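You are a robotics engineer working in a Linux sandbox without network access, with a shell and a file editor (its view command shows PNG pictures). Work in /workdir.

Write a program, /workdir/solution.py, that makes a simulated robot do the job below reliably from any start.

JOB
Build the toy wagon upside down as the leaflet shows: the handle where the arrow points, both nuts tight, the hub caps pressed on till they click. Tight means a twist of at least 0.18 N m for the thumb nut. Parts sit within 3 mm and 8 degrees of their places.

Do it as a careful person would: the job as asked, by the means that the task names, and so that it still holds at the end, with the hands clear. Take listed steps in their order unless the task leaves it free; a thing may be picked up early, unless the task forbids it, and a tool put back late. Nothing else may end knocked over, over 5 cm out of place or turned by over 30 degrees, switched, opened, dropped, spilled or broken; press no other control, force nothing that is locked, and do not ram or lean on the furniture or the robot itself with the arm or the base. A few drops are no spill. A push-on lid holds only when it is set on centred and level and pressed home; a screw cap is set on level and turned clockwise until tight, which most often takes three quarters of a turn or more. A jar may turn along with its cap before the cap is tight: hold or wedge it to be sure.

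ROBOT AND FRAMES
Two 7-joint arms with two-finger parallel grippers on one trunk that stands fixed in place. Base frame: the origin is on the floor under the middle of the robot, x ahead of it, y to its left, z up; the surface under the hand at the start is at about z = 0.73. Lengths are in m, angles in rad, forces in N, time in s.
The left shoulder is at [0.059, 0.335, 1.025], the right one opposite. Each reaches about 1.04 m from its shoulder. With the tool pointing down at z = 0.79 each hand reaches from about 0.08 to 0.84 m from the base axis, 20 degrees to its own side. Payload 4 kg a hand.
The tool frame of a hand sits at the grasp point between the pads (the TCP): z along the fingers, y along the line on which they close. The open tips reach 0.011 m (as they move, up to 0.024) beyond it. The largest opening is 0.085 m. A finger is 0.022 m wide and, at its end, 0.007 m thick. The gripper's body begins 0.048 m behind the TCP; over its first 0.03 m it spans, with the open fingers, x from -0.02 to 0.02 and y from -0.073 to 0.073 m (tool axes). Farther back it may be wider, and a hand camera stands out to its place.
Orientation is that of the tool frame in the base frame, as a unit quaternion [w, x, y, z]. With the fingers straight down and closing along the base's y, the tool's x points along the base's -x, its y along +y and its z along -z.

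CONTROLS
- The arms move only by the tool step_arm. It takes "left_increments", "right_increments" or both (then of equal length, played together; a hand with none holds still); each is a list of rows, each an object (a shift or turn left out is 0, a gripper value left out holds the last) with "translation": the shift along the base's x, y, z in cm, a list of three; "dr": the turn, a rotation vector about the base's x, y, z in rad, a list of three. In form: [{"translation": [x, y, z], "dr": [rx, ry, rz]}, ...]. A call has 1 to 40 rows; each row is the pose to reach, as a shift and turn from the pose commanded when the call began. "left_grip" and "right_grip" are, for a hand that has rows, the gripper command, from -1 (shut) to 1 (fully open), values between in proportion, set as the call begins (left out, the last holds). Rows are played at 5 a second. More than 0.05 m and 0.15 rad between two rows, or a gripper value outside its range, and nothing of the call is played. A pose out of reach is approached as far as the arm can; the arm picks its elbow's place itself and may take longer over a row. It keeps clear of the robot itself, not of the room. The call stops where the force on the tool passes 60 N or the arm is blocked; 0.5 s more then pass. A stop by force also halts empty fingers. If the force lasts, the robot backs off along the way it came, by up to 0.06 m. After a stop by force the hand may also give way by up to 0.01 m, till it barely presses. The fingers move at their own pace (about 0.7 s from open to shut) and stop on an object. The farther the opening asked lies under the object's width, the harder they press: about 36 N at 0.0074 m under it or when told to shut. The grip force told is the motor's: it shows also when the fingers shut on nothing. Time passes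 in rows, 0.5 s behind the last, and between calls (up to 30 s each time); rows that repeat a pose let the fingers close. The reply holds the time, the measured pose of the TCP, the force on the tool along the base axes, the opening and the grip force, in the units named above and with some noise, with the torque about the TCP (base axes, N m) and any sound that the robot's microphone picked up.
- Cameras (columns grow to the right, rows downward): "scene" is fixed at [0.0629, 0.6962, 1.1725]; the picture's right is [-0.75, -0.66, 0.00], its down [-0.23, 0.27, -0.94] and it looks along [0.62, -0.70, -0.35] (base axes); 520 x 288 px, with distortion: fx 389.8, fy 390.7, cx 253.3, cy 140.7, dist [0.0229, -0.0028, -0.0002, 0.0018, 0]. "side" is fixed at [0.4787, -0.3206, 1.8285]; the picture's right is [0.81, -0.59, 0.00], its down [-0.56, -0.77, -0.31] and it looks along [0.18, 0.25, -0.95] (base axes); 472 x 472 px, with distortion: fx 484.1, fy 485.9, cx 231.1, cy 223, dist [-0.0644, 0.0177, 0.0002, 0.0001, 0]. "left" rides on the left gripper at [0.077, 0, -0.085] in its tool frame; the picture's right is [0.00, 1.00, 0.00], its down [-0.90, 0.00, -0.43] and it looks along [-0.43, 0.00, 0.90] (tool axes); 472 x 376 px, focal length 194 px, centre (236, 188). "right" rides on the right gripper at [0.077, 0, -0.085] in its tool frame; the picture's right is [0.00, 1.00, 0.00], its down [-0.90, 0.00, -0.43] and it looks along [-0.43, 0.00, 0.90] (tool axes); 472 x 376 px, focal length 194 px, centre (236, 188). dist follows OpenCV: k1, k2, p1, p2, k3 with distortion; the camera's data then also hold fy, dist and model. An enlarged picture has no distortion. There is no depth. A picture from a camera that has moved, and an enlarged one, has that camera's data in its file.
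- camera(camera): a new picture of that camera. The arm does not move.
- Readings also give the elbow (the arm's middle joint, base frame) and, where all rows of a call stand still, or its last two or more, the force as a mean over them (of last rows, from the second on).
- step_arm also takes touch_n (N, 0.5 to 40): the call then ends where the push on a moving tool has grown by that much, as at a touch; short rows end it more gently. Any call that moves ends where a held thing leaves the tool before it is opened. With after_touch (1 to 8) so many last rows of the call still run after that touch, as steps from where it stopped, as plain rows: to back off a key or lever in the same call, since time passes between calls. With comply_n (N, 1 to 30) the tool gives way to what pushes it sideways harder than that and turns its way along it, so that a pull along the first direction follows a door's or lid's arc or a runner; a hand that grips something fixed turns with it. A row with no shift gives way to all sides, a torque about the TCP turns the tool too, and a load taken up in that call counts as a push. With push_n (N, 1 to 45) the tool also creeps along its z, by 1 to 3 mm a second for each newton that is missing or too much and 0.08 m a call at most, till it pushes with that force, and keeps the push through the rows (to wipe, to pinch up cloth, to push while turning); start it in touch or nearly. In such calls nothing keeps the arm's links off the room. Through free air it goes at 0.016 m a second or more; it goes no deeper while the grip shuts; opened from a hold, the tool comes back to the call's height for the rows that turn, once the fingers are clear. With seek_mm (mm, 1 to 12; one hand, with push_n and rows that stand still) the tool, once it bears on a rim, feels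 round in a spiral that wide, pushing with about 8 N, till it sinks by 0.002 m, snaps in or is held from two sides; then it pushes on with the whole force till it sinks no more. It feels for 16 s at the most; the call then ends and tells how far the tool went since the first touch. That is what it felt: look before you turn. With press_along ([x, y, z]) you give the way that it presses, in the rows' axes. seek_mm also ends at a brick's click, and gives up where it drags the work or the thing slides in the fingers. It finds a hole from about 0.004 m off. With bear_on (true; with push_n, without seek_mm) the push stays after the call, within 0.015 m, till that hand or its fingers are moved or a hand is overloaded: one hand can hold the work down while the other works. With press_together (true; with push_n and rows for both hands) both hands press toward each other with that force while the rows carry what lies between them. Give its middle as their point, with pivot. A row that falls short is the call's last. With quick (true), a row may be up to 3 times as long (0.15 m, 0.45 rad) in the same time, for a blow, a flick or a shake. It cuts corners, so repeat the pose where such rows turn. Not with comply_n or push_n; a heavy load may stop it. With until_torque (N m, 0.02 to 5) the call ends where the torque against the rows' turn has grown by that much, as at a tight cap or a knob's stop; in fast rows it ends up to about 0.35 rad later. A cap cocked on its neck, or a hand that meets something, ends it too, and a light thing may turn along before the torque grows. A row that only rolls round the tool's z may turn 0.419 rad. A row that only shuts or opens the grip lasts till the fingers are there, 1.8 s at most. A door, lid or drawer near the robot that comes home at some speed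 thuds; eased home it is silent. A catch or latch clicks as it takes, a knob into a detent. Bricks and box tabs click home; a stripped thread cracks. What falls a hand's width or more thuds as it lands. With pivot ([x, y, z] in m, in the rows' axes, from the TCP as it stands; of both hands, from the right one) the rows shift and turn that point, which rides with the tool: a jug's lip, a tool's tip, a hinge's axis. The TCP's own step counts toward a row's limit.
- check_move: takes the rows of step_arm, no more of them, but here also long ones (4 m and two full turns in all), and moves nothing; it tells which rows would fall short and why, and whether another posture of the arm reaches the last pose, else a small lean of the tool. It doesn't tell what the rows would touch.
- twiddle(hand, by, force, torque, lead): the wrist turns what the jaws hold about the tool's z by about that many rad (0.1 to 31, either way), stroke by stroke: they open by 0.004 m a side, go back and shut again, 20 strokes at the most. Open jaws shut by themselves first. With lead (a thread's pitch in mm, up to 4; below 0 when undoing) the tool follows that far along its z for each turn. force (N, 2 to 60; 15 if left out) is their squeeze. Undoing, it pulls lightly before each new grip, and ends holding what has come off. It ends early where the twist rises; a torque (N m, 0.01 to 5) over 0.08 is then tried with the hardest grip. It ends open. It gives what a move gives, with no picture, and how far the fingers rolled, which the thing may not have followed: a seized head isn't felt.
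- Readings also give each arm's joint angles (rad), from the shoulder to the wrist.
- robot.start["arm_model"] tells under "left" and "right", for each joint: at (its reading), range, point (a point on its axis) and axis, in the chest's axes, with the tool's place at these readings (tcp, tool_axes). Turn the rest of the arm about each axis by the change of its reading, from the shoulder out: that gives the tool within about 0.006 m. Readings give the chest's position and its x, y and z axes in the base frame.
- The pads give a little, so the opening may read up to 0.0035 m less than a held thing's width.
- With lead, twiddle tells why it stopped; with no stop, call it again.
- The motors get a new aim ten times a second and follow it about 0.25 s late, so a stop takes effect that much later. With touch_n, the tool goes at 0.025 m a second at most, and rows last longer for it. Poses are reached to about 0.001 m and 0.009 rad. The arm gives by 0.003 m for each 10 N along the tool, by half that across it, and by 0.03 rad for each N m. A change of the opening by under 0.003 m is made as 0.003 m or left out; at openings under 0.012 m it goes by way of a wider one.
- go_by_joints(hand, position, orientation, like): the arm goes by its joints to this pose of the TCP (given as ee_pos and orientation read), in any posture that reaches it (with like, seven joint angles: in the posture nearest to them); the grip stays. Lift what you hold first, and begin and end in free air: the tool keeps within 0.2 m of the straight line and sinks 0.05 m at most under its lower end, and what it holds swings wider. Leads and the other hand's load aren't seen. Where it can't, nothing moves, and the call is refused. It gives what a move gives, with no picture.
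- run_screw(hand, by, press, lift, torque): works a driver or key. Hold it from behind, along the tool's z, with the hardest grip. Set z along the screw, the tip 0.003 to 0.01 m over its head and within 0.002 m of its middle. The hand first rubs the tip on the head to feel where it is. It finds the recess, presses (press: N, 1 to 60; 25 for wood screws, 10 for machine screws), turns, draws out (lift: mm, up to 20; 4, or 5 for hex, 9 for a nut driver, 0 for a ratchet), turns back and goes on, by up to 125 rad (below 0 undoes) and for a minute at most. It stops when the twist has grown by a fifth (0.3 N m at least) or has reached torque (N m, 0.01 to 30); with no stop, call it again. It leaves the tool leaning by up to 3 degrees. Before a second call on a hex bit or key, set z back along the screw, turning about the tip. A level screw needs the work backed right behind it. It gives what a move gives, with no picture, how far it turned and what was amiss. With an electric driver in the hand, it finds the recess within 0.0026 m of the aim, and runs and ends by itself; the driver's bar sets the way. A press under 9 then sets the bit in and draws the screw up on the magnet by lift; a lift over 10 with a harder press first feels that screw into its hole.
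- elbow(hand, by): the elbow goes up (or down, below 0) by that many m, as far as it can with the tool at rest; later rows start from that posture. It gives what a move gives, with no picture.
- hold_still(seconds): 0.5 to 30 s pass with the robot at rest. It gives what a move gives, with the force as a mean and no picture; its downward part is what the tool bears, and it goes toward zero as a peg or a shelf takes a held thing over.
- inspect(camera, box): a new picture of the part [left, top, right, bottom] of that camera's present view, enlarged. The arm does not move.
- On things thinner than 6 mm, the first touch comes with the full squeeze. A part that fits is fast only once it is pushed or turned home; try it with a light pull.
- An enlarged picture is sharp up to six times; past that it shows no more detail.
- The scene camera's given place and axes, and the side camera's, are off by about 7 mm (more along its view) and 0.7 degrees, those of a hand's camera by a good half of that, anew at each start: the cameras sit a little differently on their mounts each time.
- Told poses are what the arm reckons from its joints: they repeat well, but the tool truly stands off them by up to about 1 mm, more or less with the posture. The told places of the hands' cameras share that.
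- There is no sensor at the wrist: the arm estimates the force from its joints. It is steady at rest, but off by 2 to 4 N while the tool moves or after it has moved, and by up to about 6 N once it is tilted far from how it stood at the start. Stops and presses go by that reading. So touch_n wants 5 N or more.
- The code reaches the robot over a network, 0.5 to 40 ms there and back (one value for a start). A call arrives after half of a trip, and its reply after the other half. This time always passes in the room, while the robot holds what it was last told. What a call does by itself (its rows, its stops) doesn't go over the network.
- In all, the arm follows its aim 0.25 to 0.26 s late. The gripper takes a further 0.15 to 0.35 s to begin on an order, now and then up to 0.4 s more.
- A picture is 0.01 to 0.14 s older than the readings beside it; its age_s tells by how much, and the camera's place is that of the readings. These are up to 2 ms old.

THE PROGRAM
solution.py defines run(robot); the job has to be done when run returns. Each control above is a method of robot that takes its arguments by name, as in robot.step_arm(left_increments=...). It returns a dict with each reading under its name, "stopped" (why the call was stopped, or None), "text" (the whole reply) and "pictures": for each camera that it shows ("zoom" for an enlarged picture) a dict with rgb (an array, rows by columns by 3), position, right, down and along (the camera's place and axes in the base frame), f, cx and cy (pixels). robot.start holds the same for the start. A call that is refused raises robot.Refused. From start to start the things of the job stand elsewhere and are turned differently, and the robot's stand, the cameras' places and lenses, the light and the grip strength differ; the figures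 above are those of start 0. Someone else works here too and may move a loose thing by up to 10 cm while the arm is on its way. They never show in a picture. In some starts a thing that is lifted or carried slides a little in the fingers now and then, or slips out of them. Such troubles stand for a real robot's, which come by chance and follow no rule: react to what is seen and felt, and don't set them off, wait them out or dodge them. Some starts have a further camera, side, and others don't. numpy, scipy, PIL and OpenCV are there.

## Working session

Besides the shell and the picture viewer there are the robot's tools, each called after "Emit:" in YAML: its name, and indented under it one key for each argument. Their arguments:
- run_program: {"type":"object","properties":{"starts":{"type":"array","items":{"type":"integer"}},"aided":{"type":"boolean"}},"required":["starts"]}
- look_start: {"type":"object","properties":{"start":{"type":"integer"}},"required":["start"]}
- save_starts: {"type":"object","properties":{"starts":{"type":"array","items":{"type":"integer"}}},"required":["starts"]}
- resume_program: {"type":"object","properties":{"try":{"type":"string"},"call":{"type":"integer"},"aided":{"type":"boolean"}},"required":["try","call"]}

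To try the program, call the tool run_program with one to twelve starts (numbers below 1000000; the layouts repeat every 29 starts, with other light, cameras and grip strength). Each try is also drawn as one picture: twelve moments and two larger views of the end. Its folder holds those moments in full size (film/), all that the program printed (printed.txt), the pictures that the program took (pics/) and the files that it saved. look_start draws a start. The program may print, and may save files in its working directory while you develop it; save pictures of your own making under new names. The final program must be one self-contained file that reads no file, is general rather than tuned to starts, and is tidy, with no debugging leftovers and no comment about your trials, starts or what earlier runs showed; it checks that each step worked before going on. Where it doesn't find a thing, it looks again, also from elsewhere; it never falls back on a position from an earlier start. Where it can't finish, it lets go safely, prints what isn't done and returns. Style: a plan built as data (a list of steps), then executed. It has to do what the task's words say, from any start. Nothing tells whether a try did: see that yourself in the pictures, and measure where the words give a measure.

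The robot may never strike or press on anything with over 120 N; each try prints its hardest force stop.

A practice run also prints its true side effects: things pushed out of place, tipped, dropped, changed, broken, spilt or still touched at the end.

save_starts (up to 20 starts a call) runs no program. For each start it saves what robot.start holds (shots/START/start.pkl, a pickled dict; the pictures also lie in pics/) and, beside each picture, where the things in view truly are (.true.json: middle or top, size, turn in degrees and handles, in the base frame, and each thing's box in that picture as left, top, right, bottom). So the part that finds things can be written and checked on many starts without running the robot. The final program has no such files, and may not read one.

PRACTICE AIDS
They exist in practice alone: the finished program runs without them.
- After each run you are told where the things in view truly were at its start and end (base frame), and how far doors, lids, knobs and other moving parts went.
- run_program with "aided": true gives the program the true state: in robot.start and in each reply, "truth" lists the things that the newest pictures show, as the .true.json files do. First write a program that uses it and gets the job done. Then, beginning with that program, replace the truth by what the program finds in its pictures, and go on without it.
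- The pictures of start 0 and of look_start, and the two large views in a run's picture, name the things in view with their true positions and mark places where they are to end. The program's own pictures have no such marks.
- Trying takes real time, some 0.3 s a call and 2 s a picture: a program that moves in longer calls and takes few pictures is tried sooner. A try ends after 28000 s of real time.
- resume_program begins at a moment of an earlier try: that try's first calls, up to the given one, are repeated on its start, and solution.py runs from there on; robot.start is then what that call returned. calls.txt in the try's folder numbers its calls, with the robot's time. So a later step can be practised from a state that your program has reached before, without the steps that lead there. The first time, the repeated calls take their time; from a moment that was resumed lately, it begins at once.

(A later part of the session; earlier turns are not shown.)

```bash
cd /workdir && ls -la . dev && cat dev/10_math.py dev/20_vision.py
```

```text
.:
total 48
drwxr-xr-x  7 agent agent 4096 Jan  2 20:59 .
drwxr-xr-x 22 root  root  4096 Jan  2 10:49 ..
drwxr-xr-x  2 agent agent 4096 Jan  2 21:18 dev
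-rw-r--r--  1 agent agent  785 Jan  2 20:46 lay.py
-rw-r--r--  1 agent agent 1030 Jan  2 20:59 lg.py
-rw-r--r--  1 agent agent  655 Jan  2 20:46 mont.py
drwxr-xr-x  2 agent agent 4096 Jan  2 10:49 pics
drwxr-xr-x  7 agent agent 4096 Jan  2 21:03 runs
drwxr-xr-x 22 agent agent 4096 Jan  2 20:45 shots
-rw-r--r--  1 agent agent 5288 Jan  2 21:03 solution.py
drwxr-xr-x  3 agent agent 4096 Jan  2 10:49 start0

dev:
total 60
drwxr-xr-x 2 agent agent  4096 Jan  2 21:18 .
drwxr-xr-x 7 agent agent  4096 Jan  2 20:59 ..
-rw-r--r-- 1 agent agent  2463 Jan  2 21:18 10_math.py
-rw-r--r-- 1 agent agent 11396 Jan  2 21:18 20_vision.py
-rw-r--r-- 1 agent agent  6216 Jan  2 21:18 30_parts.py
-rw-r--r-- 1 agent agent  7111 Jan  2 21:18 40_arm.py
-rw-r--r-- 1 agent agent  2248 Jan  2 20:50 base0.py
-rw-r--r-- 1 agent agent  3618 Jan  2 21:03 base1.py
-rw-r--r-- 1 agent agent  1528 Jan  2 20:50 e1.py
-rw-r--r-- 1 agent agent  2209 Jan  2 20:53 e2.py
-rw-r--r-- 1 agent agent  1670 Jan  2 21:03 e3.py
"""Builds the toy wagon upside down, in the leaflet's order, with both arms.

Everything is found with the two hand cameras: colour patches say roughly where a
part is, and its edges, fitted to the enlarged picture, say exactly where.
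"""
from collections import namedtuple
from itertools import product

import cv2
import numpy as np
from scipy.ndimage import gaussian_filter1d, map_coordinates
from scipy.optimize import least_squares
from scipy.spatial.transform import Rotation

MM = 0.001
X, Y, Z = np.eye(3)


# ---------------------------------------------------------------- frames

def vec(*values):
    return np.array(values, float)


def norm(v):
    return float(np.linalg.norm(v))


def unit(v):
    return v / np.maximum(np.linalg.norm(v, axis=-1, keepdims=True), 1e-12)


def wrap(angle):
    return (angle + np.pi) % (2 * np.pi) - np.pi


def turn(rotvec):
    return Rotation.from_rotvec(rotvec).as_matrix()


def rotvec(matrix):
    return Rotation.from_matrix(matrix).as_rotvec()


def bearing(v):
    return float(np.arctan2(v[1], v[0]))


def level(angle):
    return vec(np.cos(angle), np.sin(angle), 0)


def angle_between(a, b):
    return float(np.arccos(np.clip(unit(a) @ unit(b), -1, 1)))


def swing(a, b):
    """The smallest rotation, as a vector, that takes direction a to direction b."""
    return unit(np.cross(a, b)) * angle_between(a, b)


class Pose:
    """A place p and axes R (columns)."""

    def __init__(self, p=(0, 0, 0), R=np.eye(3)):
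        self.p, self.R = np.array(p, float), np.array(R, float)

    def __mul__(self, other):
        return Pose(self.at(other.p), self.R @ other.R)

    def inverse(self):
        return Pose(-self.p @ self.R, self.R.T)

    def at(self, points):
        return np.asarray(points) @ self.R.T + self.p

    def local(self, points):
        return (np.asarray(points) - self.p) @ self.R

    def shifted(self, shift):
        return Pose(self.p + shift, self.R)

    def nudged(self, twist):
        """Shifted and turned along its own axes."""
        return self * Pose(twist[:3], turn(twist[3:6]))

    def turned(self, rotation, about):
        R = turn(rotation)
        return Pose(about + R @ (self.p - about), R @ self.R)

    x = property(lambda self: self.R[:, 0])
    y = property(lambda self: self.R[:, 1])
    z = property(lambda self: self.R[:, 2])
    yaw = property(lambda self: bearing(self.R[:, 0]))


def upright(p, yaw=0.0):
    return Pose(p, turn(yaw * Z))


# ---------------------------------------------------------------- pictures and edge fitting

CHANNELS = {
    'light': vec(0.4, 0.35, 0.25),
    'green': vec(-0.6, 1.0, -0.4),
    'red': vec(1.0, -1.0, 0.0),
    'warm': vec(0.8, 0.2, -1.0),
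}
GLARE = 0.5  # pixels by which bright areas may spread into dark ones


class View:
    """A picture, with the pose of its camera corrected by the camera's mount error."""

    def __init__(self, picture, mount=np.zeros(6), gain=np.ones(3)):
        self.rgb = picture['rgb'].astype(np.float32) * gain.astype(np.float32)
        self.f = picture['f']
        self.centre = vec(picture['cx'], picture['cy']) - 0.5
        self.size = vec(*self.rgb.shape[1::-1])
        axes = np.stack([picture['right'], picture['down'], picture['along']], axis=1)
        self.told = Pose(picture['position'], Rotation.from_matrix(axes).as_matrix())
        self.camera = self.told.nudged(mount)
        self.screens = []
        self.channels = {}

    def project(self, points, camera=None):
        q = (camera or self.camera).local(points)
        return q[..., :2] / np.maximum(q[..., 2:], 1e-3) * self.f + self.centre

    def on_level(self, pixels, height):
        q = (np.asarray(pixels, float) - self.centre) / self.f
        rays = np.concatenate([q, np.ones_like(q[..., :1])], axis=-1) @ self.camera.R.T
        return self.camera.p + rays * (height - self.camera.p[2]) / np.minimum(rays[..., 2:], -1e-3)

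    def scale(self, point):
        """Pixels per metre at a point."""
        return self.f / max(self.camera.local(point)[2], 0.02)

    def shows(self, points):
        """Which points lie in the picture and are not behind one of its screens (boxes)."""
        pixels = self.project(points)
        seen = np.all((pixels > 3) & (pixels < self.size - 4), axis=-1)
        seen &= self.camera.local(points)[..., 2] > 0.02
        for box in self.screens:
            seen &= ~box.hides(self.camera.p, points)
        return seen

    def sample(self, channel, pixels):
        if channel not in self.channels:
            plane = self.rgb @ CHANNELS[channel].astype(np.float32)
            self.channels[channel] = cv2.GaussianBlur(plane, (0, 0), 0.8)
        return map_coordinates(self.channels[channel], [pixels[..., 1], pixels[..., 0]], order=1, mode='nearest')


class Box:
    """A solid block, given by a pose and its lower and upper bounds along that pose's axes."""

    def __init__(self, low, high, pose=Pose()):
        self.low, self.high, self.pose = np.minimum(low, high), np.maximum(low, high), pose

    def moved(self, pose):
        return Box(self.low, self.high, pose * self.pose)

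    def grown(self, margin):
        return Box(self.low - margin, self.high + margin, self.pose)

    def corners(self):
        return self.pose.at(list(product(*zip(self.low, self.high))))

    def distance(self, points):
        """Distance of points from the block, below zero inside it."""
        q = self.pose.local(points)
        d = np.maximum(self.low - q, q - self.high)
        return np.linalg.norm(np.maximum(d, 0), axis=-1) + np.minimum(d.max(axis=-1), 0)

    def surface(self, spacing):
        ticks = [np.linspace(a, b, int((b - a) / spacing) + 2) for a, b in zip(self.low, self.high)]
        grid = np.stack(np.meshgrid(*ticks), axis=-1).reshape(-1, 3)
        return self.pose.at(grid[np.any((grid == self.low) | (grid == self.high), axis=1)])

    def hides(self, eye, points):
        start = self.pose.local(eye)
        way = self.pose.local(points) - start
        way = np.where(np.abs(way) < 1e-9, 1e-9, way)
        a, b = (self.low - start) / way, (self.high - start) / way
        return np.maximum(np.minimum(a, b).max(axis=-1), 0) < np.minimum(np.maximum(a, b).min(axis=-1), 1)


# Points on an edge, its direction and its outward direction there, which of them face the
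# camera, and the colour channel that falls (sign 1), rises (-1) or does either (0) outward.
Edge = namedtuple('Edge', 'points along out facing channel sign')
Match = namedtuple('Match', 'points pixels normals found glare')
Fit = namedtuple('Fit', 'pose support count')


def line(a, b, out, channel, sign=1, facing=True, count=14):
    a, b = np.asarray(a, float), np.asarray(b, float)
    points = a + np.outer(np.linspace(0.1, 0.9, count), b - a)
    same = np.ones((count, 1))
    return Edge(points, same * unit(b - a), same * out, np.full(count, facing), channel, sign)


def circle(radius, height, channel, sign=1, facing=lambda points, out: True, count=48):
    """A circle round the z axis."""
    angles = np.arange(count) * 2 * np.pi / count
    out = np.stack([np.cos(angles), np.sin(angles), 0 * angles], axis=1)
    points = out * radius + height * Z
    return Edge(points, np.cross(Z, out), out, np.full(count, True) & facing(points, out), channel, sign)


def block_outline(low, high, eye, channel, spacing=5 * MM):
    """The edges of a block that make its outline as seen from eye."""
    edges = []
    for k in range(3):
        i, j = (k + 1) % 3, (k + 2) % 3
        for si, sj in product((-1, 1), repeat=2):
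            a = np.array(low, float)
            a[i], a[j] = (high if si > 0 else low)[i], (high if sj > 0 else low)[j]
            b = a.copy()
            b[k] = high[k]
            front_i, front_j = si * (eye[i] - a[i]) > 0, sj * (eye[j] - a[j]) > 0
            out = si * np.eye(3)[i] + sj * np.eye(3)[j]
            count = int(np.clip((high[k] - low[k]) / spacing, 8, 26))
            edges.append(line(a, b, out, channel, facing=front_i != front_j, count=count))
    return edges


def drum_outline(radius, low, high, eye, channel, sign=1):
    """The outline of a cylinder along z as seen from eye."""
    edges = []
    for height, side in ((low, -1), (high, 1)):
        def outermost(points, out):
            front = np.sum(unit(eye - points) * out, axis=1)
            return front < -0.03 if side * (eye[2] - height) > 0 else front > 0.03
        rim = circle(radius, height, channel, sign, outermost)
        edges.append(rim._replace(out=rim.out + side * Z))
    apart = norm(eye[:2])
    for side in (-1, 1):
        out = level(bearing(eye) + side * np.arccos(min(radius / max(apart, 1e-9), 1)))
        edges.append(line(out * radius + low * Z, out * radius + high * Z, out, channel, sign,
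                          apart > 3 * radius, count=8))
    return edges


def placed(edges, pose):
    return [e._replace(points=pose.at(e.points), along=e.along @ pose.R.T, out=e.out @ pose.R.T) for e in edges]


def edge_pixels(view, pose, edge):
    """An edge's points in the picture, with their outward normals and whether they show."""
    points = pose.at(edge.points)
    pixels = view.project(points)
    along = view.project(pose.at(edge.points + 1e-4 * edge.along)) - pixels
    out = view.project(pose.at(edge.points + 1e-4 * edge.out)) - pixels
    normals = unit(along[:, ::-1] * (1, -1))
    normals *= np.sign(np.sum(normals * out, axis=1, keepdims=True))
    seen = edge.facing & (np.linalg.norm(along, axis=1) > 0.2e-4 * view.scale(pose.p))
    return pixels, normals, seen & view.shows(points) if seen.any() else seen


def match_edges(view, shape, pose, reach):
    """Searches across each edge of a shape, up to reach pixels, for the step in the picture."""
    steps = np.arange(-reach - 2, reach + 2.01, 0.5)
    parts = []
    for edge in shape(pose.local(view.camera.p)):
        pixels, normals, seen = edge_pixels(view, pose, edge)
        pixels, normals = pixels[seen], normals[seen]
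        values = view.sample(edge.channel, pixels[:, None] + steps[:, None] * normals[:, None])
        fall = -2 * gaussian_filter1d(values, 1.5, axis=1, order=1, mode='nearest')
        fall = fall * edge.sign if edge.sign else np.abs(fall)
        before, here, after = fall[:, 2:-4], fall[:, 3:-3], fall[:, 4:-2]
        peaks = np.where((here >= before) & (here > after), here, 0)
        best = np.argmax(peaks * np.exp(-0.7 * (steps[3:-3] / reach) ** 2), axis=1)
        a, b, c = (v[np.arange(len(best)), best] for v in (before, here, after))
        offset = steps[3:-3][best] + 0.25 * np.clip((a - c) / np.minimum(a - 2 * b + c, -1e-9), -1, 1)
        found = peaks[np.arange(len(best)), best] > 2.5
        glare = np.full(len(best), edge.sign if edge.channel == 'light' else 0)
        parts.append((edge.points[seen], pixels + offset[:, None] * normals, normals, found, glare))
    return Match(*(np.concatenate(column) for column in zip(*parts)))


def misfit(view, match, pose, glare, camera=None):
    """How many pixels each matched point lies off its edge, if bright areas spread by glare pixels."""
    apart = view.project(pose.at(match.points), camera) - match.pixels
    return np.sum(apart * match.normals, axis=1) + glare * match.glare


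def slide_to_edges(view, shape, pose, reach, spins=(0.0,)):
    """Slides a shape across the picture, also spun about its z, to where its edges agree best."""
    span = reach * view.scale(pose.p)
    ticks = np.linspace(-span, span, 2 * int(min(span / 1.5, 14)) + 3)
    shifts = np.stack(np.meshgrid(ticks, ticks), axis=-1).reshape(-1, 1, 2)
    gap = max(1.5, ticks[1] - ticks[0])
    best = (-np.inf, pose)
    for spin in spins:
        trial, score = pose.nudged(vec(0, 0, 0, 0, 0, spin)), np.zeros(len(shifts))
        for edge in shape(trial.local(view.camera.p)):
            pixels, normals, seen = edge_pixels(view, trial, edge)
            at, across = pixels[seen][::2] + shifts, gap * normals[seen][::2]
            fall = view.sample(edge.channel, at - across) - view.sample(edge.channel, at + across)
            score += np.tanh((fall * edge.sign if edge.sign else np.abs(fall)) / 30).sum(axis=1)
        k = np.argmax(score)
        if score[k] > best[0]:
            best = (score[k], trial.shifted(view.camera.R[:, :2] @ shifts[k, 0] / view.scale(pose.p)))
    return best[1]


def fit_shape(views, shape, prior, spread, reach=4 * MM, spins=(0.0,)):
    """The pose near prior in which a shape's edges lie on the pictures' edges.

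    spread holds how far prior may be off along and about its own axes; support in
    the result is the share of the visible edge points that agree with the pictures.
    """
    spread = np.append(spread, GLARE)
    first = slide_to_edges(views[0], shape, prior, reach, spins) if reach else prior
    twist = np.concatenate([prior.local(first.p), rotvec(prior.R.T @ first.R), [0]])
    for pixels in (9, 5, 3, 2):
        matches = [match_edges(view, shape, prior.nudged(twist), pixels) for view in views]
        found = np.concatenate([match.found for match in matches])
        if found.sum() < 8:
            return Fit(prior, 0.0, len(found))

        def errors(twist):
            pose = prior.nudged(twist)
            return np.concatenate([misfit(view, match, pose, twist[6]) for view, match in zip(views, matches)])

        for _ in range(4):
            error = errors(twist)
            slope = np.stack([(errors(twist + 1e-6 * e) - error) / 1e-6 for e in np.eye(7)], axis=1)
            weight = 0.5 * found / (1 + (error / (0.25 * pixels)) ** 2)
            twist = twist - np.linalg.solve(slope.T @ (weight[:, None] * slope) + np.diag(spread ** -2),
                                            slope.T @ (weight * error) + twist / spread ** 2)
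    return Fit(prior.nudged(twist), float(np.mean(found & (np.abs(errors(twist)) < 1.3))), len(found))
```

```bash
cd /workdir && cat dev/30_parts.py dev/40_arm.py
```

```text
# ---------------------------------------------------------------- the kit

TABLE = 0.73
DECK = 40 * MM                                   # top of the upturned bed over the table
BOLT_X = {'rear': -70 * MM, 'front': 70 * MM}    # along the arrow from the bed's middle
BOLT_TOP = {'rear': 84 * MM, 'front': 96 * MM}
BEAM_HEIGHT, BEAM_END = 30 * MM, 64 * MM
AXLE_HEIGHT, AXLE_END = 20 * MM, 97 * MM
HANDLE_HEIGHT, CROSSBAR_X = 11 * MM, 150 * MM
WASHER_HEIGHT = 4 * MM
SIDES = {'left': 1, 'right': -1}
ARROW = MM * np.array([(35.57, 0, 40.5), (-0.33, 25.63, 40.5), (-0.33, 9.3, 40.5), (-35.02, 9.3, 40.5),
                       (-35.02, -9.3, 40.5), (-0.33, -9.3, 40.5), (-0.33, -25.63, 40.5)])


def mm_box(low, high):
    return Box(vec(*low) * MM, vec(*high) * MM)


def drum_cloud(radius, low, high):
    """Points on the surface of a cylinder along z."""
    ring = circle(1.0, 0.0, None, count=int(radius / MM * 1.5) + 8).points
    walls = [ring * radius + h * Z for h in np.linspace(low, high, int((high - low) / (4 * MM)) + 2)]
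    faces = [ring * r + h * Z for r in np.arange(0, radius, 6 * MM) for h in (low, high)]
    return np.concatenate(walls + faces)


def bed_edges(eye):
    return [line(a, b, np.cross(b - a, Z), 'light', count=16) for a, b in zip(ARROW, np.roll(ARROW, -1, axis=0))]


def beam_edges(eye):
    hole = circle(3.3 * MM, 28.4 * MM, 'light', -1, lambda points, out: unit(eye)[2] > 0.8, count=24)
    return block_outline(vec(-63.7, -11.8, 0.2) * MM, vec(63.7, 11.8, 29.7) * MM, eye, 'warm') + [hole]


def handle_edges(eye):
    shaft = block_outline(vec(-13.4, -12, 0) * MM, vec(140, 12, 10.7) * MM, eye, 'warm')
    frame = Pose(vec(CROSSBAR_X, 0, 5.6 * MM), turn(np.pi / 2 * X))
    bar = drum_outline(5.6 * MM, -32.7 * MM, 32.7 * MM, frame.local(eye), 'red')
    bar = [edge._replace(facing=edge.facing & (np.abs(edge.points[:, 2]) > 15 * MM)) for edge in bar]
    hole = circle(3.23 * MM, 10.7 * MM, 'light', -1, count=24)
    return [edge for edge in shaft if edge.points[:, 0].min() < 0.13] + placed(bar, frame) + [hole]


def washer_edges(eye):
    return drum_outline(11.3 * MM, 0.4 * MM, 3.6 * MM, eye, 'light', 0)


def nut_edges(eye):
    top = 14.8 * MM if eye[2] > 0 else 0.0
    return drum_outline(13.7 * MM, 0, 14.8 * MM, eye, 'warm') + [circle(3.17 * MM, top, 'light', -1)]


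def hub_edges(eye):
    face = 7.87 * MM * np.sign(eye[2])
    return [circle(21.12 * MM, face, 'light', 1, lambda points, out: abs(unit(eye)[2]) > 0.2, count=72)]


def wheel_edges(eye):
    return drum_outline(28.8 * MM, -7 * MM, 7 * MM, eye, 'light', -1) + hub_edges(eye)


def cap_edges(eye):
    return drum_outline(10.94 * MM, 0, 14.1 * MM, eye, 'red')


class Kind:
    """A sort of thing: its edges, its bulk, and for round parts their radius and extent along z."""

    def __init__(self, name, edges=None, boxes=(), drum=None):
        self.name, self.edges, self.drum = name, edges, drum and vec(*drum) * MM
        if drum:
            radius, low, high = self.drum
            self.boxes = [Box(vec(-radius, -radius, low), vec(radius, radius, high))]
            self.cloud = drum_cloud(*self.drum)
        else:
            self.boxes = list(boxes)
            self.cloud = np.concatenate([box.surface(5 * MM) for box in boxes])
        self.middle = (self.boxes[0].low + self.boxes[0].high) / 2
        self.radius = np.linalg.norm(self.cloud - self.middle, axis=1).max()


BED = Kind('bed', bed_edges, [mm_box((-110, -60, 0), (110, 60, 40)),
                              mm_box((-73, -3, 40), (-67, 3, 84)), mm_box((67, -3, 40), (73, 3, 96))])
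BEAM = Kind('beam', beam_edges, [mm_box((-64, -12, 0), (64, 12, 30)), mm_box((-97, -4, 16), (97, 4, 24)),
                                 mm_box((14, -10, 30), (19, 10, 35)), mm_box((-19, -10, 30), (-14, 10, 35))])
HANDLE = Kind('handle', handle_edges, [mm_box((-13, -12, 0), (150, 12, 11)), mm_box((144, -33, 0), (156, 33, 12))])
WASHER = Kind('washer', washer_edges, drum=(11.3, 0, 4))
NUT = Kind('nut', nut_edges, drum=(13.8, 0, 15))
WHEEL = Kind('wheel', wheel_edges, drum=(29, -9, 9))
CAP = Kind('cap', cap_edges, drum=(11, 0, 18))
RACK = Kind('rack', None, [mm_box((-55, -25, 0), (55, 25, 10))])
STAND = Kind('stand', None, [mm_box((-44, -20, 0), (44, 20, 4))])
LEAFLET = Kind('leaflet', None, [Box(vec(0, -0.2, 0), vec(0.004, 0.2, 0.28), Pose(R=turn(0.5 * Y)))])


class Thing:
    def __init__(self, kind, pose):
        self.kind, self.pose = kind, pose

    middle = property(lambda self: self.pose.at(self.kind.middle))
    cloud = property(lambda self: self.pose.at(self.kind.cloud))
    boxes = property(lambda self: [box.moved(self.pose) for box in self.kind.boxes])


class Step(namedtuple('Step', 'kind end side', defaults=(None,))):
    """One part to be fitted: at the rear or the front of the bed and, on an axle, left or right."""

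    def __str__(self):
        return ' '.join(word for word in (self.end, self.side, self.kind.name) if word)

    @property
    def slot(self):
        """Where the part ends, in the bed's frame; its z points out along the bolt or axle."""
        x = BOLT_X[self.end]
        if self.side:
            out = SIDES[self.side] * Y
            apart = BEAM_END + (9.3 if self.kind is WHEEL else 18.5) * MM
            return Pose(vec(x, 0, DECK + AXLE_HEIGHT) + apart * out, np.stack([Z, np.cross(out, Z), out], axis=1))
        deck = DECK + BEAM_HEIGHT + HANDLE_HEIGHT * (self.end == 'front')
        height = {BEAM: DECK, HANDLE: DECK + BEAM_HEIGHT, WASHER: deck, NUT: deck + WASHER_HEIGHT}[self.kind]
        return upright(vec(x, 0, height), np.pi / 2 * (self.kind is BEAM))

    @property
    def travel(self):
        """How far the part goes from first meeting its bolt or axle to its place."""
        if self.side:
            return AXLE_END - abs(self.slot.p[1]) - self.kind.drum[1]
        return BOLT_TOP[self.end] - self.slot.p[2]


ENDS = ('rear', 'front')
PLAN = ([Step(BEAM, end) for end in ENDS]
        + [Step(HANDLE, 'front')]
        + [Step(WASHER, end) for end in ENDS]
        + [Step(NUT, end) for end in ENDS]
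        + [Step(WHEEL, end, side) for end in ENDS for side in SIDES]
        + [Step(CAP, end, side) for end in ENDS for side in SIDES])


# ---------------------------------------------------------------- the arms

WRIST, REACH = 0.309, 0.724     # from the wrist to the grasp point; farthest from shoulder to wrist
OPEN, PAD = 85 * MM, 11 * MM    # widest opening; half a finger's width
FINGERS_DOWN = np.diag([1.0, -1.0, -1.0])
HAND_CAMERA = Pose(vec(0.077, 0, -0.085), np.array([[0, -0.9026, -0.4305], [1, 0, 0], [0, -0.4305, 0.9026]]))


class Trouble(Exception):
    """A step did not go as it should; it may be tried again after a new look."""


def tool_axes(heading, lean=0.0, bank=0.0):
    """Tool axes with the camera toward heading; lean raises the camera, bank tips the fingers sideways."""
    return turn(heading * Z) @ turn(bank * X) @ turn(-lean * Y) @ FINGERS_DOWN


def tip_depth(opening):
    """How far the finger tips reach beyond the grasp point."""
    return np.sqrt(0.0571 ** 2 - (opening / 2 - 0.0048) ** 2) - 0.0325


def finger_boxes(opening):
    tip, y = tip_depth(opening), opening / 2
    parts = [(PAD, y, y + 0.0075, tip - 0.01, tip), (PAD, y, y + 0.011, tip - 0.04, tip - 0.01),
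             (0.0135, y, y + 0.026, tip - 0.06, tip - 0.037), (0.02, y - 0.002, y + 0.036, -0.05, tip - 0.052)]
    return [Box(vec(-x, s * y0, z0), vec(x, s * y1, z1)) for x, y0, y1, z0, z1 in parts for s in (1, -1)]


PALM = mm_box((-20, -73, -100), (20, 73, -48))
HAND_BOXES = [PALM, mm_box((-58, -45, -300), (45, 45, -85)), mm_box((40, -14, -125), (105, 14, -83)),
              mm_box((0, -50, -195), (90, 50, -150))]


def clearance(tool, opening, cloud):
    """The least gap between the hand and a cloud of points or, but for the finger tips, the table."""
    boxes = finger_boxes(opening) + HAND_BOXES
    lowest = [tool.at(box.corners())[:, 2].min() - TABLE for box in (boxes[:2] + boxes[4:])]
    if min(lowest[:2]) < 0:
        return -1.0
    near = tool.local(cloud)
    near = near[np.all((near > (-0.09, -0.11, -0.33)) & (near < (0.135, 0.11, 0.055)), axis=1)]
    gaps = [box.distance(near).min() for box in boxes] if len(near) else []
    return min(gaps + [min(lowest[2:]) - 5 * MM, 0.03])


class Arm:
    """One arm with its gripper and its camera."""

    def __init__(self, cell, name):
        self.cell, self.name, self.side = cell, name, SIDES[name]
        self.shoulder = vec(0.059, 0.335 * self.side, 1.025)
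        self.park = Pose(vec(0.55, 0.3 * self.side, 1.04), tool_axes(0, 0.47))
        picture = cell.robot.start['pictures'][name]
        self.lens = View(picture)
        self.lens.camera = HAND_CAMERA
        self.mount, self.gain = np.zeros(6), np.ones(3)
        self.load = None  # the part in the fingers, posed in the tool's frame

    def reading(self, name):
        return self.cell.readings[f'{self.name}_{name}']

    @property
    def pose(self):
        w, x, y, z = self.reading('orientation')
        return Pose(self.reading('ee_pos'), Rotation.from_quat([x, y, z, w]).as_matrix())

    @property
    def opening(self):
        return self.reading('grip_width')

    def attitude(self, pose):
        """The tool's tilt (a rotation vector) and its heading, counted within the wrist's range."""
        tilt = swing(-Z, pose.z)
        middle = bearing(pose.p - WRIST * pose.z - self.shoulder) - 0.3 * self.side
        return tilt, middle + wrap(bearing(turn(-tilt) @ pose.x) - middle), middle

    def ease(self, pose):
        """How easily the arm takes a pose: 1 at best, below 0 if it can't."""
        to_wrist = pose.p - WRIST * pose.z - self.shoulder
        tilt, heading, middle = self.attitude(pose)
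        return min(1.0, (REACH - norm(to_wrist)) / 0.03, (norm(to_wrist[:2]) - 0.27) / 0.05,
                   (2.55 - abs(heading - middle)) / 0.3, (1.25 - norm(tilt)) / 0.2,
                   (1.9 - angle_between(to_wrist, pose.z)) / 0.15)

    def path(self, start, end, spacing):
        """Poses from start to end, at most spacing apart, that keep the wrist within its range."""
        (tilt0, heading0, _), (tilt1, heading1, _) = self.attitude(start), self.attitude(end)
        sweep = np.hypot(norm(tilt1 - tilt0), heading1 - heading0)
        count = int(max(norm(end.p - start.p) / spacing, sweep / 0.13)) + 1
        return [Pose(start.p + t * (end.p - start.p), turn(tilt0 + t * (tilt1 - tilt0))
                     @ tool_axes(heading0 + t * (heading1 - heading0))) for t in np.arange(1, count + 1) / count]

    def play(self, poses, grip=None, **options):
        start = self.pose
        options[f'{self.name}_increments'] = [
            {'translation': list(100 * (pose.p - start.p)), 'dr': list(rotvec(pose.R @ start.R.T))} for pose in poses]
        if grip is not None:
            options[f'{self.name}_grip'] = float(np.clip(2 * grip / OPEN - 1, -1, 1))
        return self.cell.call('step_arm', **options)

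    def move(self, target, speed=0.2, **options):
        """Goes straight to a pose; unless told to stop at a touch, raises Trouble if it doesn't get there."""
        for _ in range(6):
            poses = self.path(self.pose, target, speed / 5)
            reply = self.play(poses[:39] + poses[:39][-1:], **options)
            if reply['stopped'] and 'touch_n' in options:
                return reply
            if reply['stopped']:
                raise Trouble(f'the {self.name} arm was stopped: {reply["stopped"]}')
            if norm(self.pose.p - target.p) < 5 * MM and norm(rotvec(self.pose.R @ target.R.T)) < 0.05:
                return reply
        raise Trouble(f'the {self.name} arm did not get to its pose')

    def settle(self, target, speed=0.1):
        """Goes to a pose and takes out what error is left."""
        self.move(target, speed)
        for _ in range(2):
            if norm(self.pose.p - target.p) > 0.25 * MM:
                self.move(target, speed)

    def grip(self, opening):
        self.play([self.pose] * 6, grip=opening)

    def look(self, points=None, box=None, margin=8 * MM):
        """An enlarged picture of some points, with the hand and its load marked as screens."""
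        if box is None:
            near = self.pose.local(points)
            pixels = self.lens.project(near)
            pad = margin * self.lens.scale(near.mean(axis=0)) + 4
            low, high = pixels.min(axis=0) - pad, pixels.max(axis=0) + pad
            span = np.clip(np.max((high - low) / self.lens.size), 1 / 6, 1) * self.lens.size
            low = np.clip((low + high - span) / 2, 0, self.lens.size - span)
            box = [*low, *(low + span)]
        reply = self.cell.robot.inspect(camera=self.name, box=[int(round(b)) for b in box])
        view = View(reply['pictures']['zoom'], self.mount, self.gain)
        view.screens = [b.grown(1.5 * MM).moved(self.pose) for b in finger_boxes(self.opening) + [PALM]]
        return view

    def aimed_at(self, point, heading, lean, distance, up=0.6, side=0.0):
        """The tool pose whose camera sees a point at a distance, up and side radians off the tool's z."""
        R = tool_axes(heading, lean)
        ray = R @ unit(vec(-np.sin(up), np.tan(side), np.cos(up)))
        return Pose(point - distance * ray - R @ HAND_CAMERA.p, R)
```

```bash
cd /workdir && cat dev/base1.py; cat /tmp/sub.py; cat /tmp/rect.py; cat lg.py; cat mont.py
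```

```text
import numpy as np, time, pickle
from scipy.spatial.transform import Rotation as Rot
A=np.array
def quat_R(q): return Rot.from_quat([q[1],q[2],q[3],q[0]]).as_matrix()
def rot(v): return Rot.from_rotvec(v).as_matrix()
def rz(a): return rot([0,0,a])
FLIP=np.diag([1.,-1,-1])
def wrap(a): return (a+np.pi)%(2*np.pi)-np.pi
def tool(psi,lean=0,bank=0): return rz(psi)@rot([bank,0,0])@rot([0,-lean,0])@FLIP
SH={'left':A([.059,.335,1.025]),'right':A([.059,-.335,1.025])}
def split(R):
    z=R[:,2]; ax=np.cross([0,0,-1],z); n=np.linalg.norm(ax)
    sw=ax/n*np.arctan2(n,-z[2]) if n>1e-9 else np.zeros(3)
    x=rot(-sw)@R[:,0]; return sw,np.arctan2(x[1],x[0])
def heading(h,p,R):
    sw,psi=split(R); w=p-0.309*R[:,2]-SH[h]; az=np.arctan2(w[1],w[0]); c=az+(-0.3 if h=='left' else 0.3)
    return sw,c+wrap(psi-c)
class B:
    def __init__(s,robot):
        s.r=robot; s.last=robot.start; s.log=[]; s.truth=robot.start.get('truth')
    def pose(s,h): return np.array(s.last[h+'_ee_pos']),quat_R(s.last[h+'_orientation'])
    def call(s,name,show=False,**k):
        t=time.time(); r=getattr(s.r,name)(**k)
        if 'left_ee_pos' in r: s.last=r
        if show: print(name,{a:b for a,b in k.items() if 'incr' not in a},{a:b for a,b in r.items() if a not in s.r.start and a!='text' and 'allow' not in a})
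        return r
    def brief(s,h,tag=''):
        r=s.last
        open('out.txt','a').write(' '.join(map(str,(tag,'t',r['time'],'p',r[h+'_ee_pos'],'F',r[h+'_ft_force'],'T',r[h+'_ft_torque'],'w',r[h+'_grip_width'],r[h+'_gripper_force'],'q',r[h+'_joint angles'],r['stopped'] or '',{k:v for k,v in r.items() if k not in s.r.start and k!='text' and 'allow' not in k and 'mean' not in k} or '')))+'\n')
    def rows(s,h,p,R=None,step=0.04,hold=0):
        p0,R0=s.pose(h); R=R0 if R is None else R; p=A(p,float)
        s0,a0=heading(h,p0,R0); s1,a1=heading(h,p,R)
        n=int(max(1,np.ceil(np.linalg.norm(p-p0)/step),np.ceil(np.hypot(np.linalg.norm(s1-s0),a1-a0)/0.13)))
        out=[]
        for i in range(1,n+1+hold):
            t=min(i,n)/n; Rt=rot(s0+(s1-s0)*t)@rz(a0+(a1-a0)*t)@FLIP
            out.append({'translation':list((p-p0)*100*t),'dr':list(Rot.from_matrix(Rt@R0.T).as_rotvec())})
        return out
    def go(s,h,p,R=None,grip=None,step=0.04,hold=0,show=False,**k):
        R=s.pose(h)[1] if R is None else R
        while True:
            rows=s.rows(h,p,R,step,hold)
            kk=dict(k); kk[h+'_increments']=rows[:40]
            if grip is not None: kk[h+'_grip']=grip if abs(grip)==1 else grip/0.0425-1
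            r=s.call('step_arm',show=show,**kk)
            if len(rows)<=40 or r['stopped']: return r
    def look(s,h,P=None,z=3,tag=''):
        if P is None: r=s.call('camera',camera=h); pic=r['pictures'][h]
        else:
            p,R=s.pose(h); c=p+R@np.array([.077,0,-.085])
            v=R.T@(np.array(P)-c); x=v[1]; y=v@[-.902,0,-.432]; d=v@[-.432,0,.902]
            u,w=236+193.7*x/d,188+193.7*y/d; a,b=236/z,188/z
            u=np.clip(u,a,472-a); w=np.clip(w,b,376-b)
            r=s.call('inspect',camera=h,box=[int(u-a),int(w-b),int(u+a),int(w+b)]); pic=r['pictures']['zoom']
        s.truth=r.get('truth')
        s.log.append(dict(pic=dict(pic),hand=h,pose=s.pose(h),q=s.last[h+'_joint angles'],width=s.last[h+'_grip_width'],truth=r.get('truth'),tag=tag))
        return pic
    def view(s,h,P,psi,lean,d,z,tag='',bank=0,side=0,up=0.58):
        R=tool(psi,lean,bank); ray=R@A([-np.sin(up),side,np.cos(up)]); cam=A(P)-ray*d
        s.go(h,cam-R@A([.077,0,-.085]),R,hold=2); s.brief(h,tag); return s.look(h,P,z,tag)
    def save(s): pickle.dump(s.log,open('log.pkl','wb'))
import sys,pickle; sys.path.insert(0,'/workdir')
for f in ('10_math','20_vision','30_parts'): exec(open(f'/workdir/dev/{f}.py').read())
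np.set_printoptions(precision=2,suppress=True,linewidth=200)
M=pickle.load(open('/tmp/mounts2.pkl','rb')); run='runs/005_start11'; L=pickle.load(open(run+'/log.pkl','rb'))
for h,o,bed in (('left',2,upright((.682,-.03,.73),0)),('right',26,upright((.692,-.012,.73),np.radians(-6)))):
  for sub in ([11,8,9,10,5,12,1],[11,8,9,10,5,12],[11,8,9,10,5,1],[11,8,9,3,12,2],range(14)):
    V=[View(L[o+i]['pic']) for i in sub]
    Ms=[match_edges(v,bed_edges,fit_shape([v],bed_edges,bed,[.01,.01,.01,.02,.02,.05],reach=.01).pose,3) for v in V]
    n=len(V)
    def res(x):
        pose=bed.nudged(vec(x[6],x[7],0,0,0,x[8])); D=x[9:].reshape(n,4)
        return np.concatenate([misfit(v,m,pose,d[3],v.told.nudged(x[:6]).shifted(d[:3]))*m.found for v,m,d in zip(V,Ms,D)]+[(D/[.0003,.0003,.0003,.5]).ravel()*.7])
    r=least_squares(res,np.zeros(9+4*n),x_scale='jac'); x=r.x
    print(h,list(sub),(x[:3]-M[run,h][:3])*1e3,np.degrees(x[3:6]-M[run,h][3:]),np.abs(x[9:].reshape(n,4)[:,:3]).max().round(4))
import sys; sys.path.insert(0,'/workdir')
exec(open('/workdir/dev/10_math.py').read()); exec(open('/workdir/dev/20_vision.py').read())
import pickle
from lg import sheet
np.set_printoptions(precision=2,suppress=True,linewidth=200)
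ARROW=np.array([[35,0],[0,25],[0,9],[-35,9],[-35,-9],[0,-9],[0,-25]])*MM
def arrow(P=ARROW,z=0.0405):
    P=np.c_[P,np.full(7,z)]
    return [line(a,b,np.cross(b-a,Z),'light',count=16) for a,b in zip(P,np.roll(P,-1,0))]
def overlay(v,shape,pose,k=2):
    im=cv2.resize(np.clip(v.rgb,0,255).astype('u1'),None,fx=k,fy=k,interpolation=cv2.INTER_CUBIC)
    for e in shape(pose.local(v.camera.p)):
        px,n,s=edge_pixels(v,pose,e)
        for p in px[s]: cv2.circle(im,tuple(int(a) for a in ((p+.5)*k-.5)*16),16,(255,0,255),-1,cv2.LINE_AA,4)
    return im
def load(run):
    L=pickle.load(open(run+'/log.pkl','rb')); T={}
    for e in L:
        for t in e['truth'] or []: T[t['name'],tuple(t['centre'])]=t
    return L,list(T.values())
def tpose(t,dyaw=0): return upright([*t['centre'][:2],.73],np.radians(t['yaw']+dyaw))
import pickle,sys,numpy as np
from PIL import Image,ImageDraw
def sheet(ims,out,cols=4,labels=None,scale=1):
    ims=[Image.fromarray(np.asarray(i).astype(np.uint8)) for i in ims]
    if scale!=1: ims=[i.resize((int(i.width*scale),int(i.height*scale)),Image.LANCZOS) for i in ims]
    w=max(i.width for i in ims);h=max(i.height for i in ims)
    M=Image.new('RGB',(w*min(cols,len(ims)),h*((len(ims)+cols-1)//cols)))
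    for k,i in enumerate(ims):
        if labels: ImageDraw.Draw(i).text((3,3),str(labels[k]),fill=(255,255,0),stroke_width=1,stroke_fill=(0,0,0))
        M.paste(i,(w*(k%cols),h*(k//cols)))
    M.save(out)
if __name__=='__main__':
    L=pickle.load(open(sys.argv[1]+'/log.pkl','rb')); idx=[int(a) for a in sys.argv[2].split(',')] if len(sys.argv)>2 else None
    if idx is None: print([(i,e['tag']) for i,e in enumerate(L)])
    else: sheet([L[i]['pic']['rgb'] for i in idx],'/tmp/a.png',int(sys.argv[3]) if len(sys.argv)>3 else 4,[f"{i} {L[i]['tag']}" for i in idx],float(sys.argv[4]) if len(sys.argv)>4 else 1)
import sys
from PIL import Image, ImageDraw
def mont(files,out,cols=3,scale=1.0,label=True):
    ims=[Image.open(f).convert('RGB') for f in files]
    ims=[i.resize((int(i.width*scale),int(i.height*scale)),Image.LANCZOS) for i in ims]
    w=max(i.width for i in ims);h=max(i.height for i in ims)
    rows=(len(ims)+cols-1)//cols
    M=Image.new('RGB',(w*cols,h*rows))
    for k,i in enumerate(ims):
        if label: ImageDraw.Draw(i).text((3,3),'/'.join(files[k].split('/')[-3:]),fill=(255,255,0))
        M.paste(i,(w*(k%cols),h*(k//cols)))
    M.save(out)
if __name__=='__main__':
    mont(sys.argv[4:],sys.argv[1],int(sys.argv[2]),float(sys.argv[3]))
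```

```bash
cd /workdir && ls runs/* | head -60; cat dev/e3.py; python3 lg.py runs/005_start11; python3 lg.py runs/004_start9; cat start0/pics/000_side.true.json 2>/dev/null | head -30; ls start0/pics
```

```text
runs/002_start0:
calls.txt
film
film.png
pics
printed.txt
solution.py

runs/003_start0:
calls.txt
film
film.png
log.pkl
pics
printed.txt
solution.py

runs/004_start6:
calls.txt
film
film.png
log.pkl
pics
printed.txt
solution.py

runs/004_start9:
calls.txt
film
film.png
log.pkl
pics
printed.txt
solution.py

runs/005_start11:
calls.txt
film
film.png
log.pkl
out.txt
pics
printed.txt
solution.py
def run(robot):
    b=B(robot); T=robot.start['truth']
    f=lambda n,sg=0:[A(t['centre']) for t in T if t['name']==n and t['centre'][1]*sg>=0]
    b.look('left'); b.look('right')
    b.go('right',[0.35,-0.5,1.0],tool(1.5))
    bed=f('wagon bed')[0]; bed[2]=0.77
    for h,sg in (('left',1),('right',-1)):
        for psi,lean,d,side,up in ((-2.6,0,.3,0,.45),(-2.6,0,.24,0,.6),(-1.57,0.0,.26,.3*sg,.6),(-1.57,0.3,.2,0,.2),(-1.57,0.6,.34,0,.6),(-1.57,0.6,.21,0,.6),(-0.8,0.7,.21,0,.7),
            (0,0.7,.21,0,.6),(0,0.7,.21,.5,.4),(0,0.7,.21,-.5,.4),(0,0.7,.22,0,.1),(0,0.7,.35,0,.6),(0.7,0.7,.22,0,.6),(0,1.1,.2,0,.4),(-1.57,1.1,.2,0,.3),(-1.57,-0.4,.3,0,.6)):
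            b.view(h,bed,psi*sg,lean,d,d*10.5,'bed',side=side,up=up)
        p,R=b.pose(h); b.go(h,p+[0,0,.1])
        beam=f('axle beam',sg)[0]
        for psi,lean,d,up in ((-1.57,-0.4,.22,.6),(-1.57,0.7,.19,.55),(0,0.7,.19,.45),(0,-.3,.2,.55),(1.57,-.3,.2,.6)):
            b.view(h,beam,psi*sg,lean,d,1.9,'beam',up=up)
        w=f('wagon wheel',sg)[0]
        for psi,lean,d in ((1.57,-0.1,.17),(0,0.6,.17),(-1.57,-0.2,.18)):
            b.view(h,w,psi*sg,lean,d,3.3,'wheel',up=.75)
        b.go(h,[0.35,0.5*sg,1.0],tool(-1.5*sg))
    b.go('right',[0.55,-0.2,0.9],tool(0))
    b.go('left',[0.55,0.1,0.9],tool(-1.57,1.2))
    b.go('left',[0.55,0.1,0.9],tool(-1.57,1.7))
    for psi in (0,1.57):
        b.go('right',[0.55,-0.2,0.9],tool(psi),hold=2); b.look('left',[0.55,-0.2,1.0],1.6,'grip')
    b.go('right',[0.55,-0.2,0.9],tool(1.57),grip=0.025,hold=4); b.look('left',[0.55,-0.2,.94],3.5,'grip')
    b.go('right',[0.55,-0.2,0.9],tool(0),hold=2); b.look('left',[0.55,-0.2,.94],3.5,'grip')
    b.save()
[(0, ''), (1, ''), (2, 'bed'), (3, 'bed'), (4, 'bed'), (5, 'bed'), (6, 'bed'), (7, 'bed'), (8, 'bed'), (9, 'bed'), (10, 'bed'), (11, 'bed'), (12, 'bed'), (13, 'bed'), (14, 'bed'), (15, 'bed'), (16, 'bed'), (17, 'bed'), (18, 'beam'), (19, 'beam'), (20, 'beam'), (21, 'beam'), (22, 'beam'), (23, 'wheel'), (24, 'wheel'), (25, 'wheel'), (26, 'bed'), (27, 'bed'), (28, 'bed'), (29, 'bed'), (30, 'bed'), (31, 'bed'), (32, 'bed'), (33, 'bed'), (34, 'bed'), (35, 'bed'), (36, 'bed'), (37, 'bed'), (38, 'bed'), (39, 'bed'), (40, 'bed'), (41, 'bed'), (42, 'beam'), (43, 'beam'), (44, 'beam'), (45, 'beam'), (46, 'beam'), (47, 'wheel'), (48, 'wheel'), (49, 'wheel'), (50, 'grip'), (51, 'grip'), (52, 'grip'), (53, 'grip')]
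[(0, ''), (1, ''), (2, 'bed'), (3, 'bed'), (4, 'bed'), (5, 'bed'), (6, 'bed'), (7, 'bed'), (8, 'bed'), (9, 'bed'), (10, 'bed'), (11, 'beam'), (12, 'beam'), (13, 'beam'), (14, 'beam'), (15, 'beam'), (16, 'beam'), (17, 'wheel'), (18, 'wheel'), (19, 'wheel'), (20, 'wheel'), (21, 'cap'), (22, 'cap'), (23, 'cap'), (24, 'handle'), (25, 'handle'), (26, 'handle'), (27, 'handle'), (28, 'bed'), (29, 'bed'), (30, 'bed'), (31, 'bed'), (32, 'bed'), (33, 'bed'), (34, 'bed'), (35, 'bed'), (36, 'bed'), (37, 'beam'), (38, 'beam'), (39, 'beam'), (40, 'beam'), (41, 'beam'), (42, 'beam'), (43, 'wheel'), (44, 'wheel'), (45, 'wheel'), (46, 'wheel'), (47, 'cap'), (48, 'cap'), (49, 'cap'), (50, 'nut'), (51, 'nut'), (52, 'nut'), (53, 'washer'), (54, 'washer'), (55, 'washer'), (56, 'washer'), (57, 'grip'), (58, 'grip'), (59, 'grip'), (60, 'grip')]
000_left.json
000_left.png
000_right.json
000_right.png
000_scene.json
000_scene.png
000_side.json
000_side.png
```

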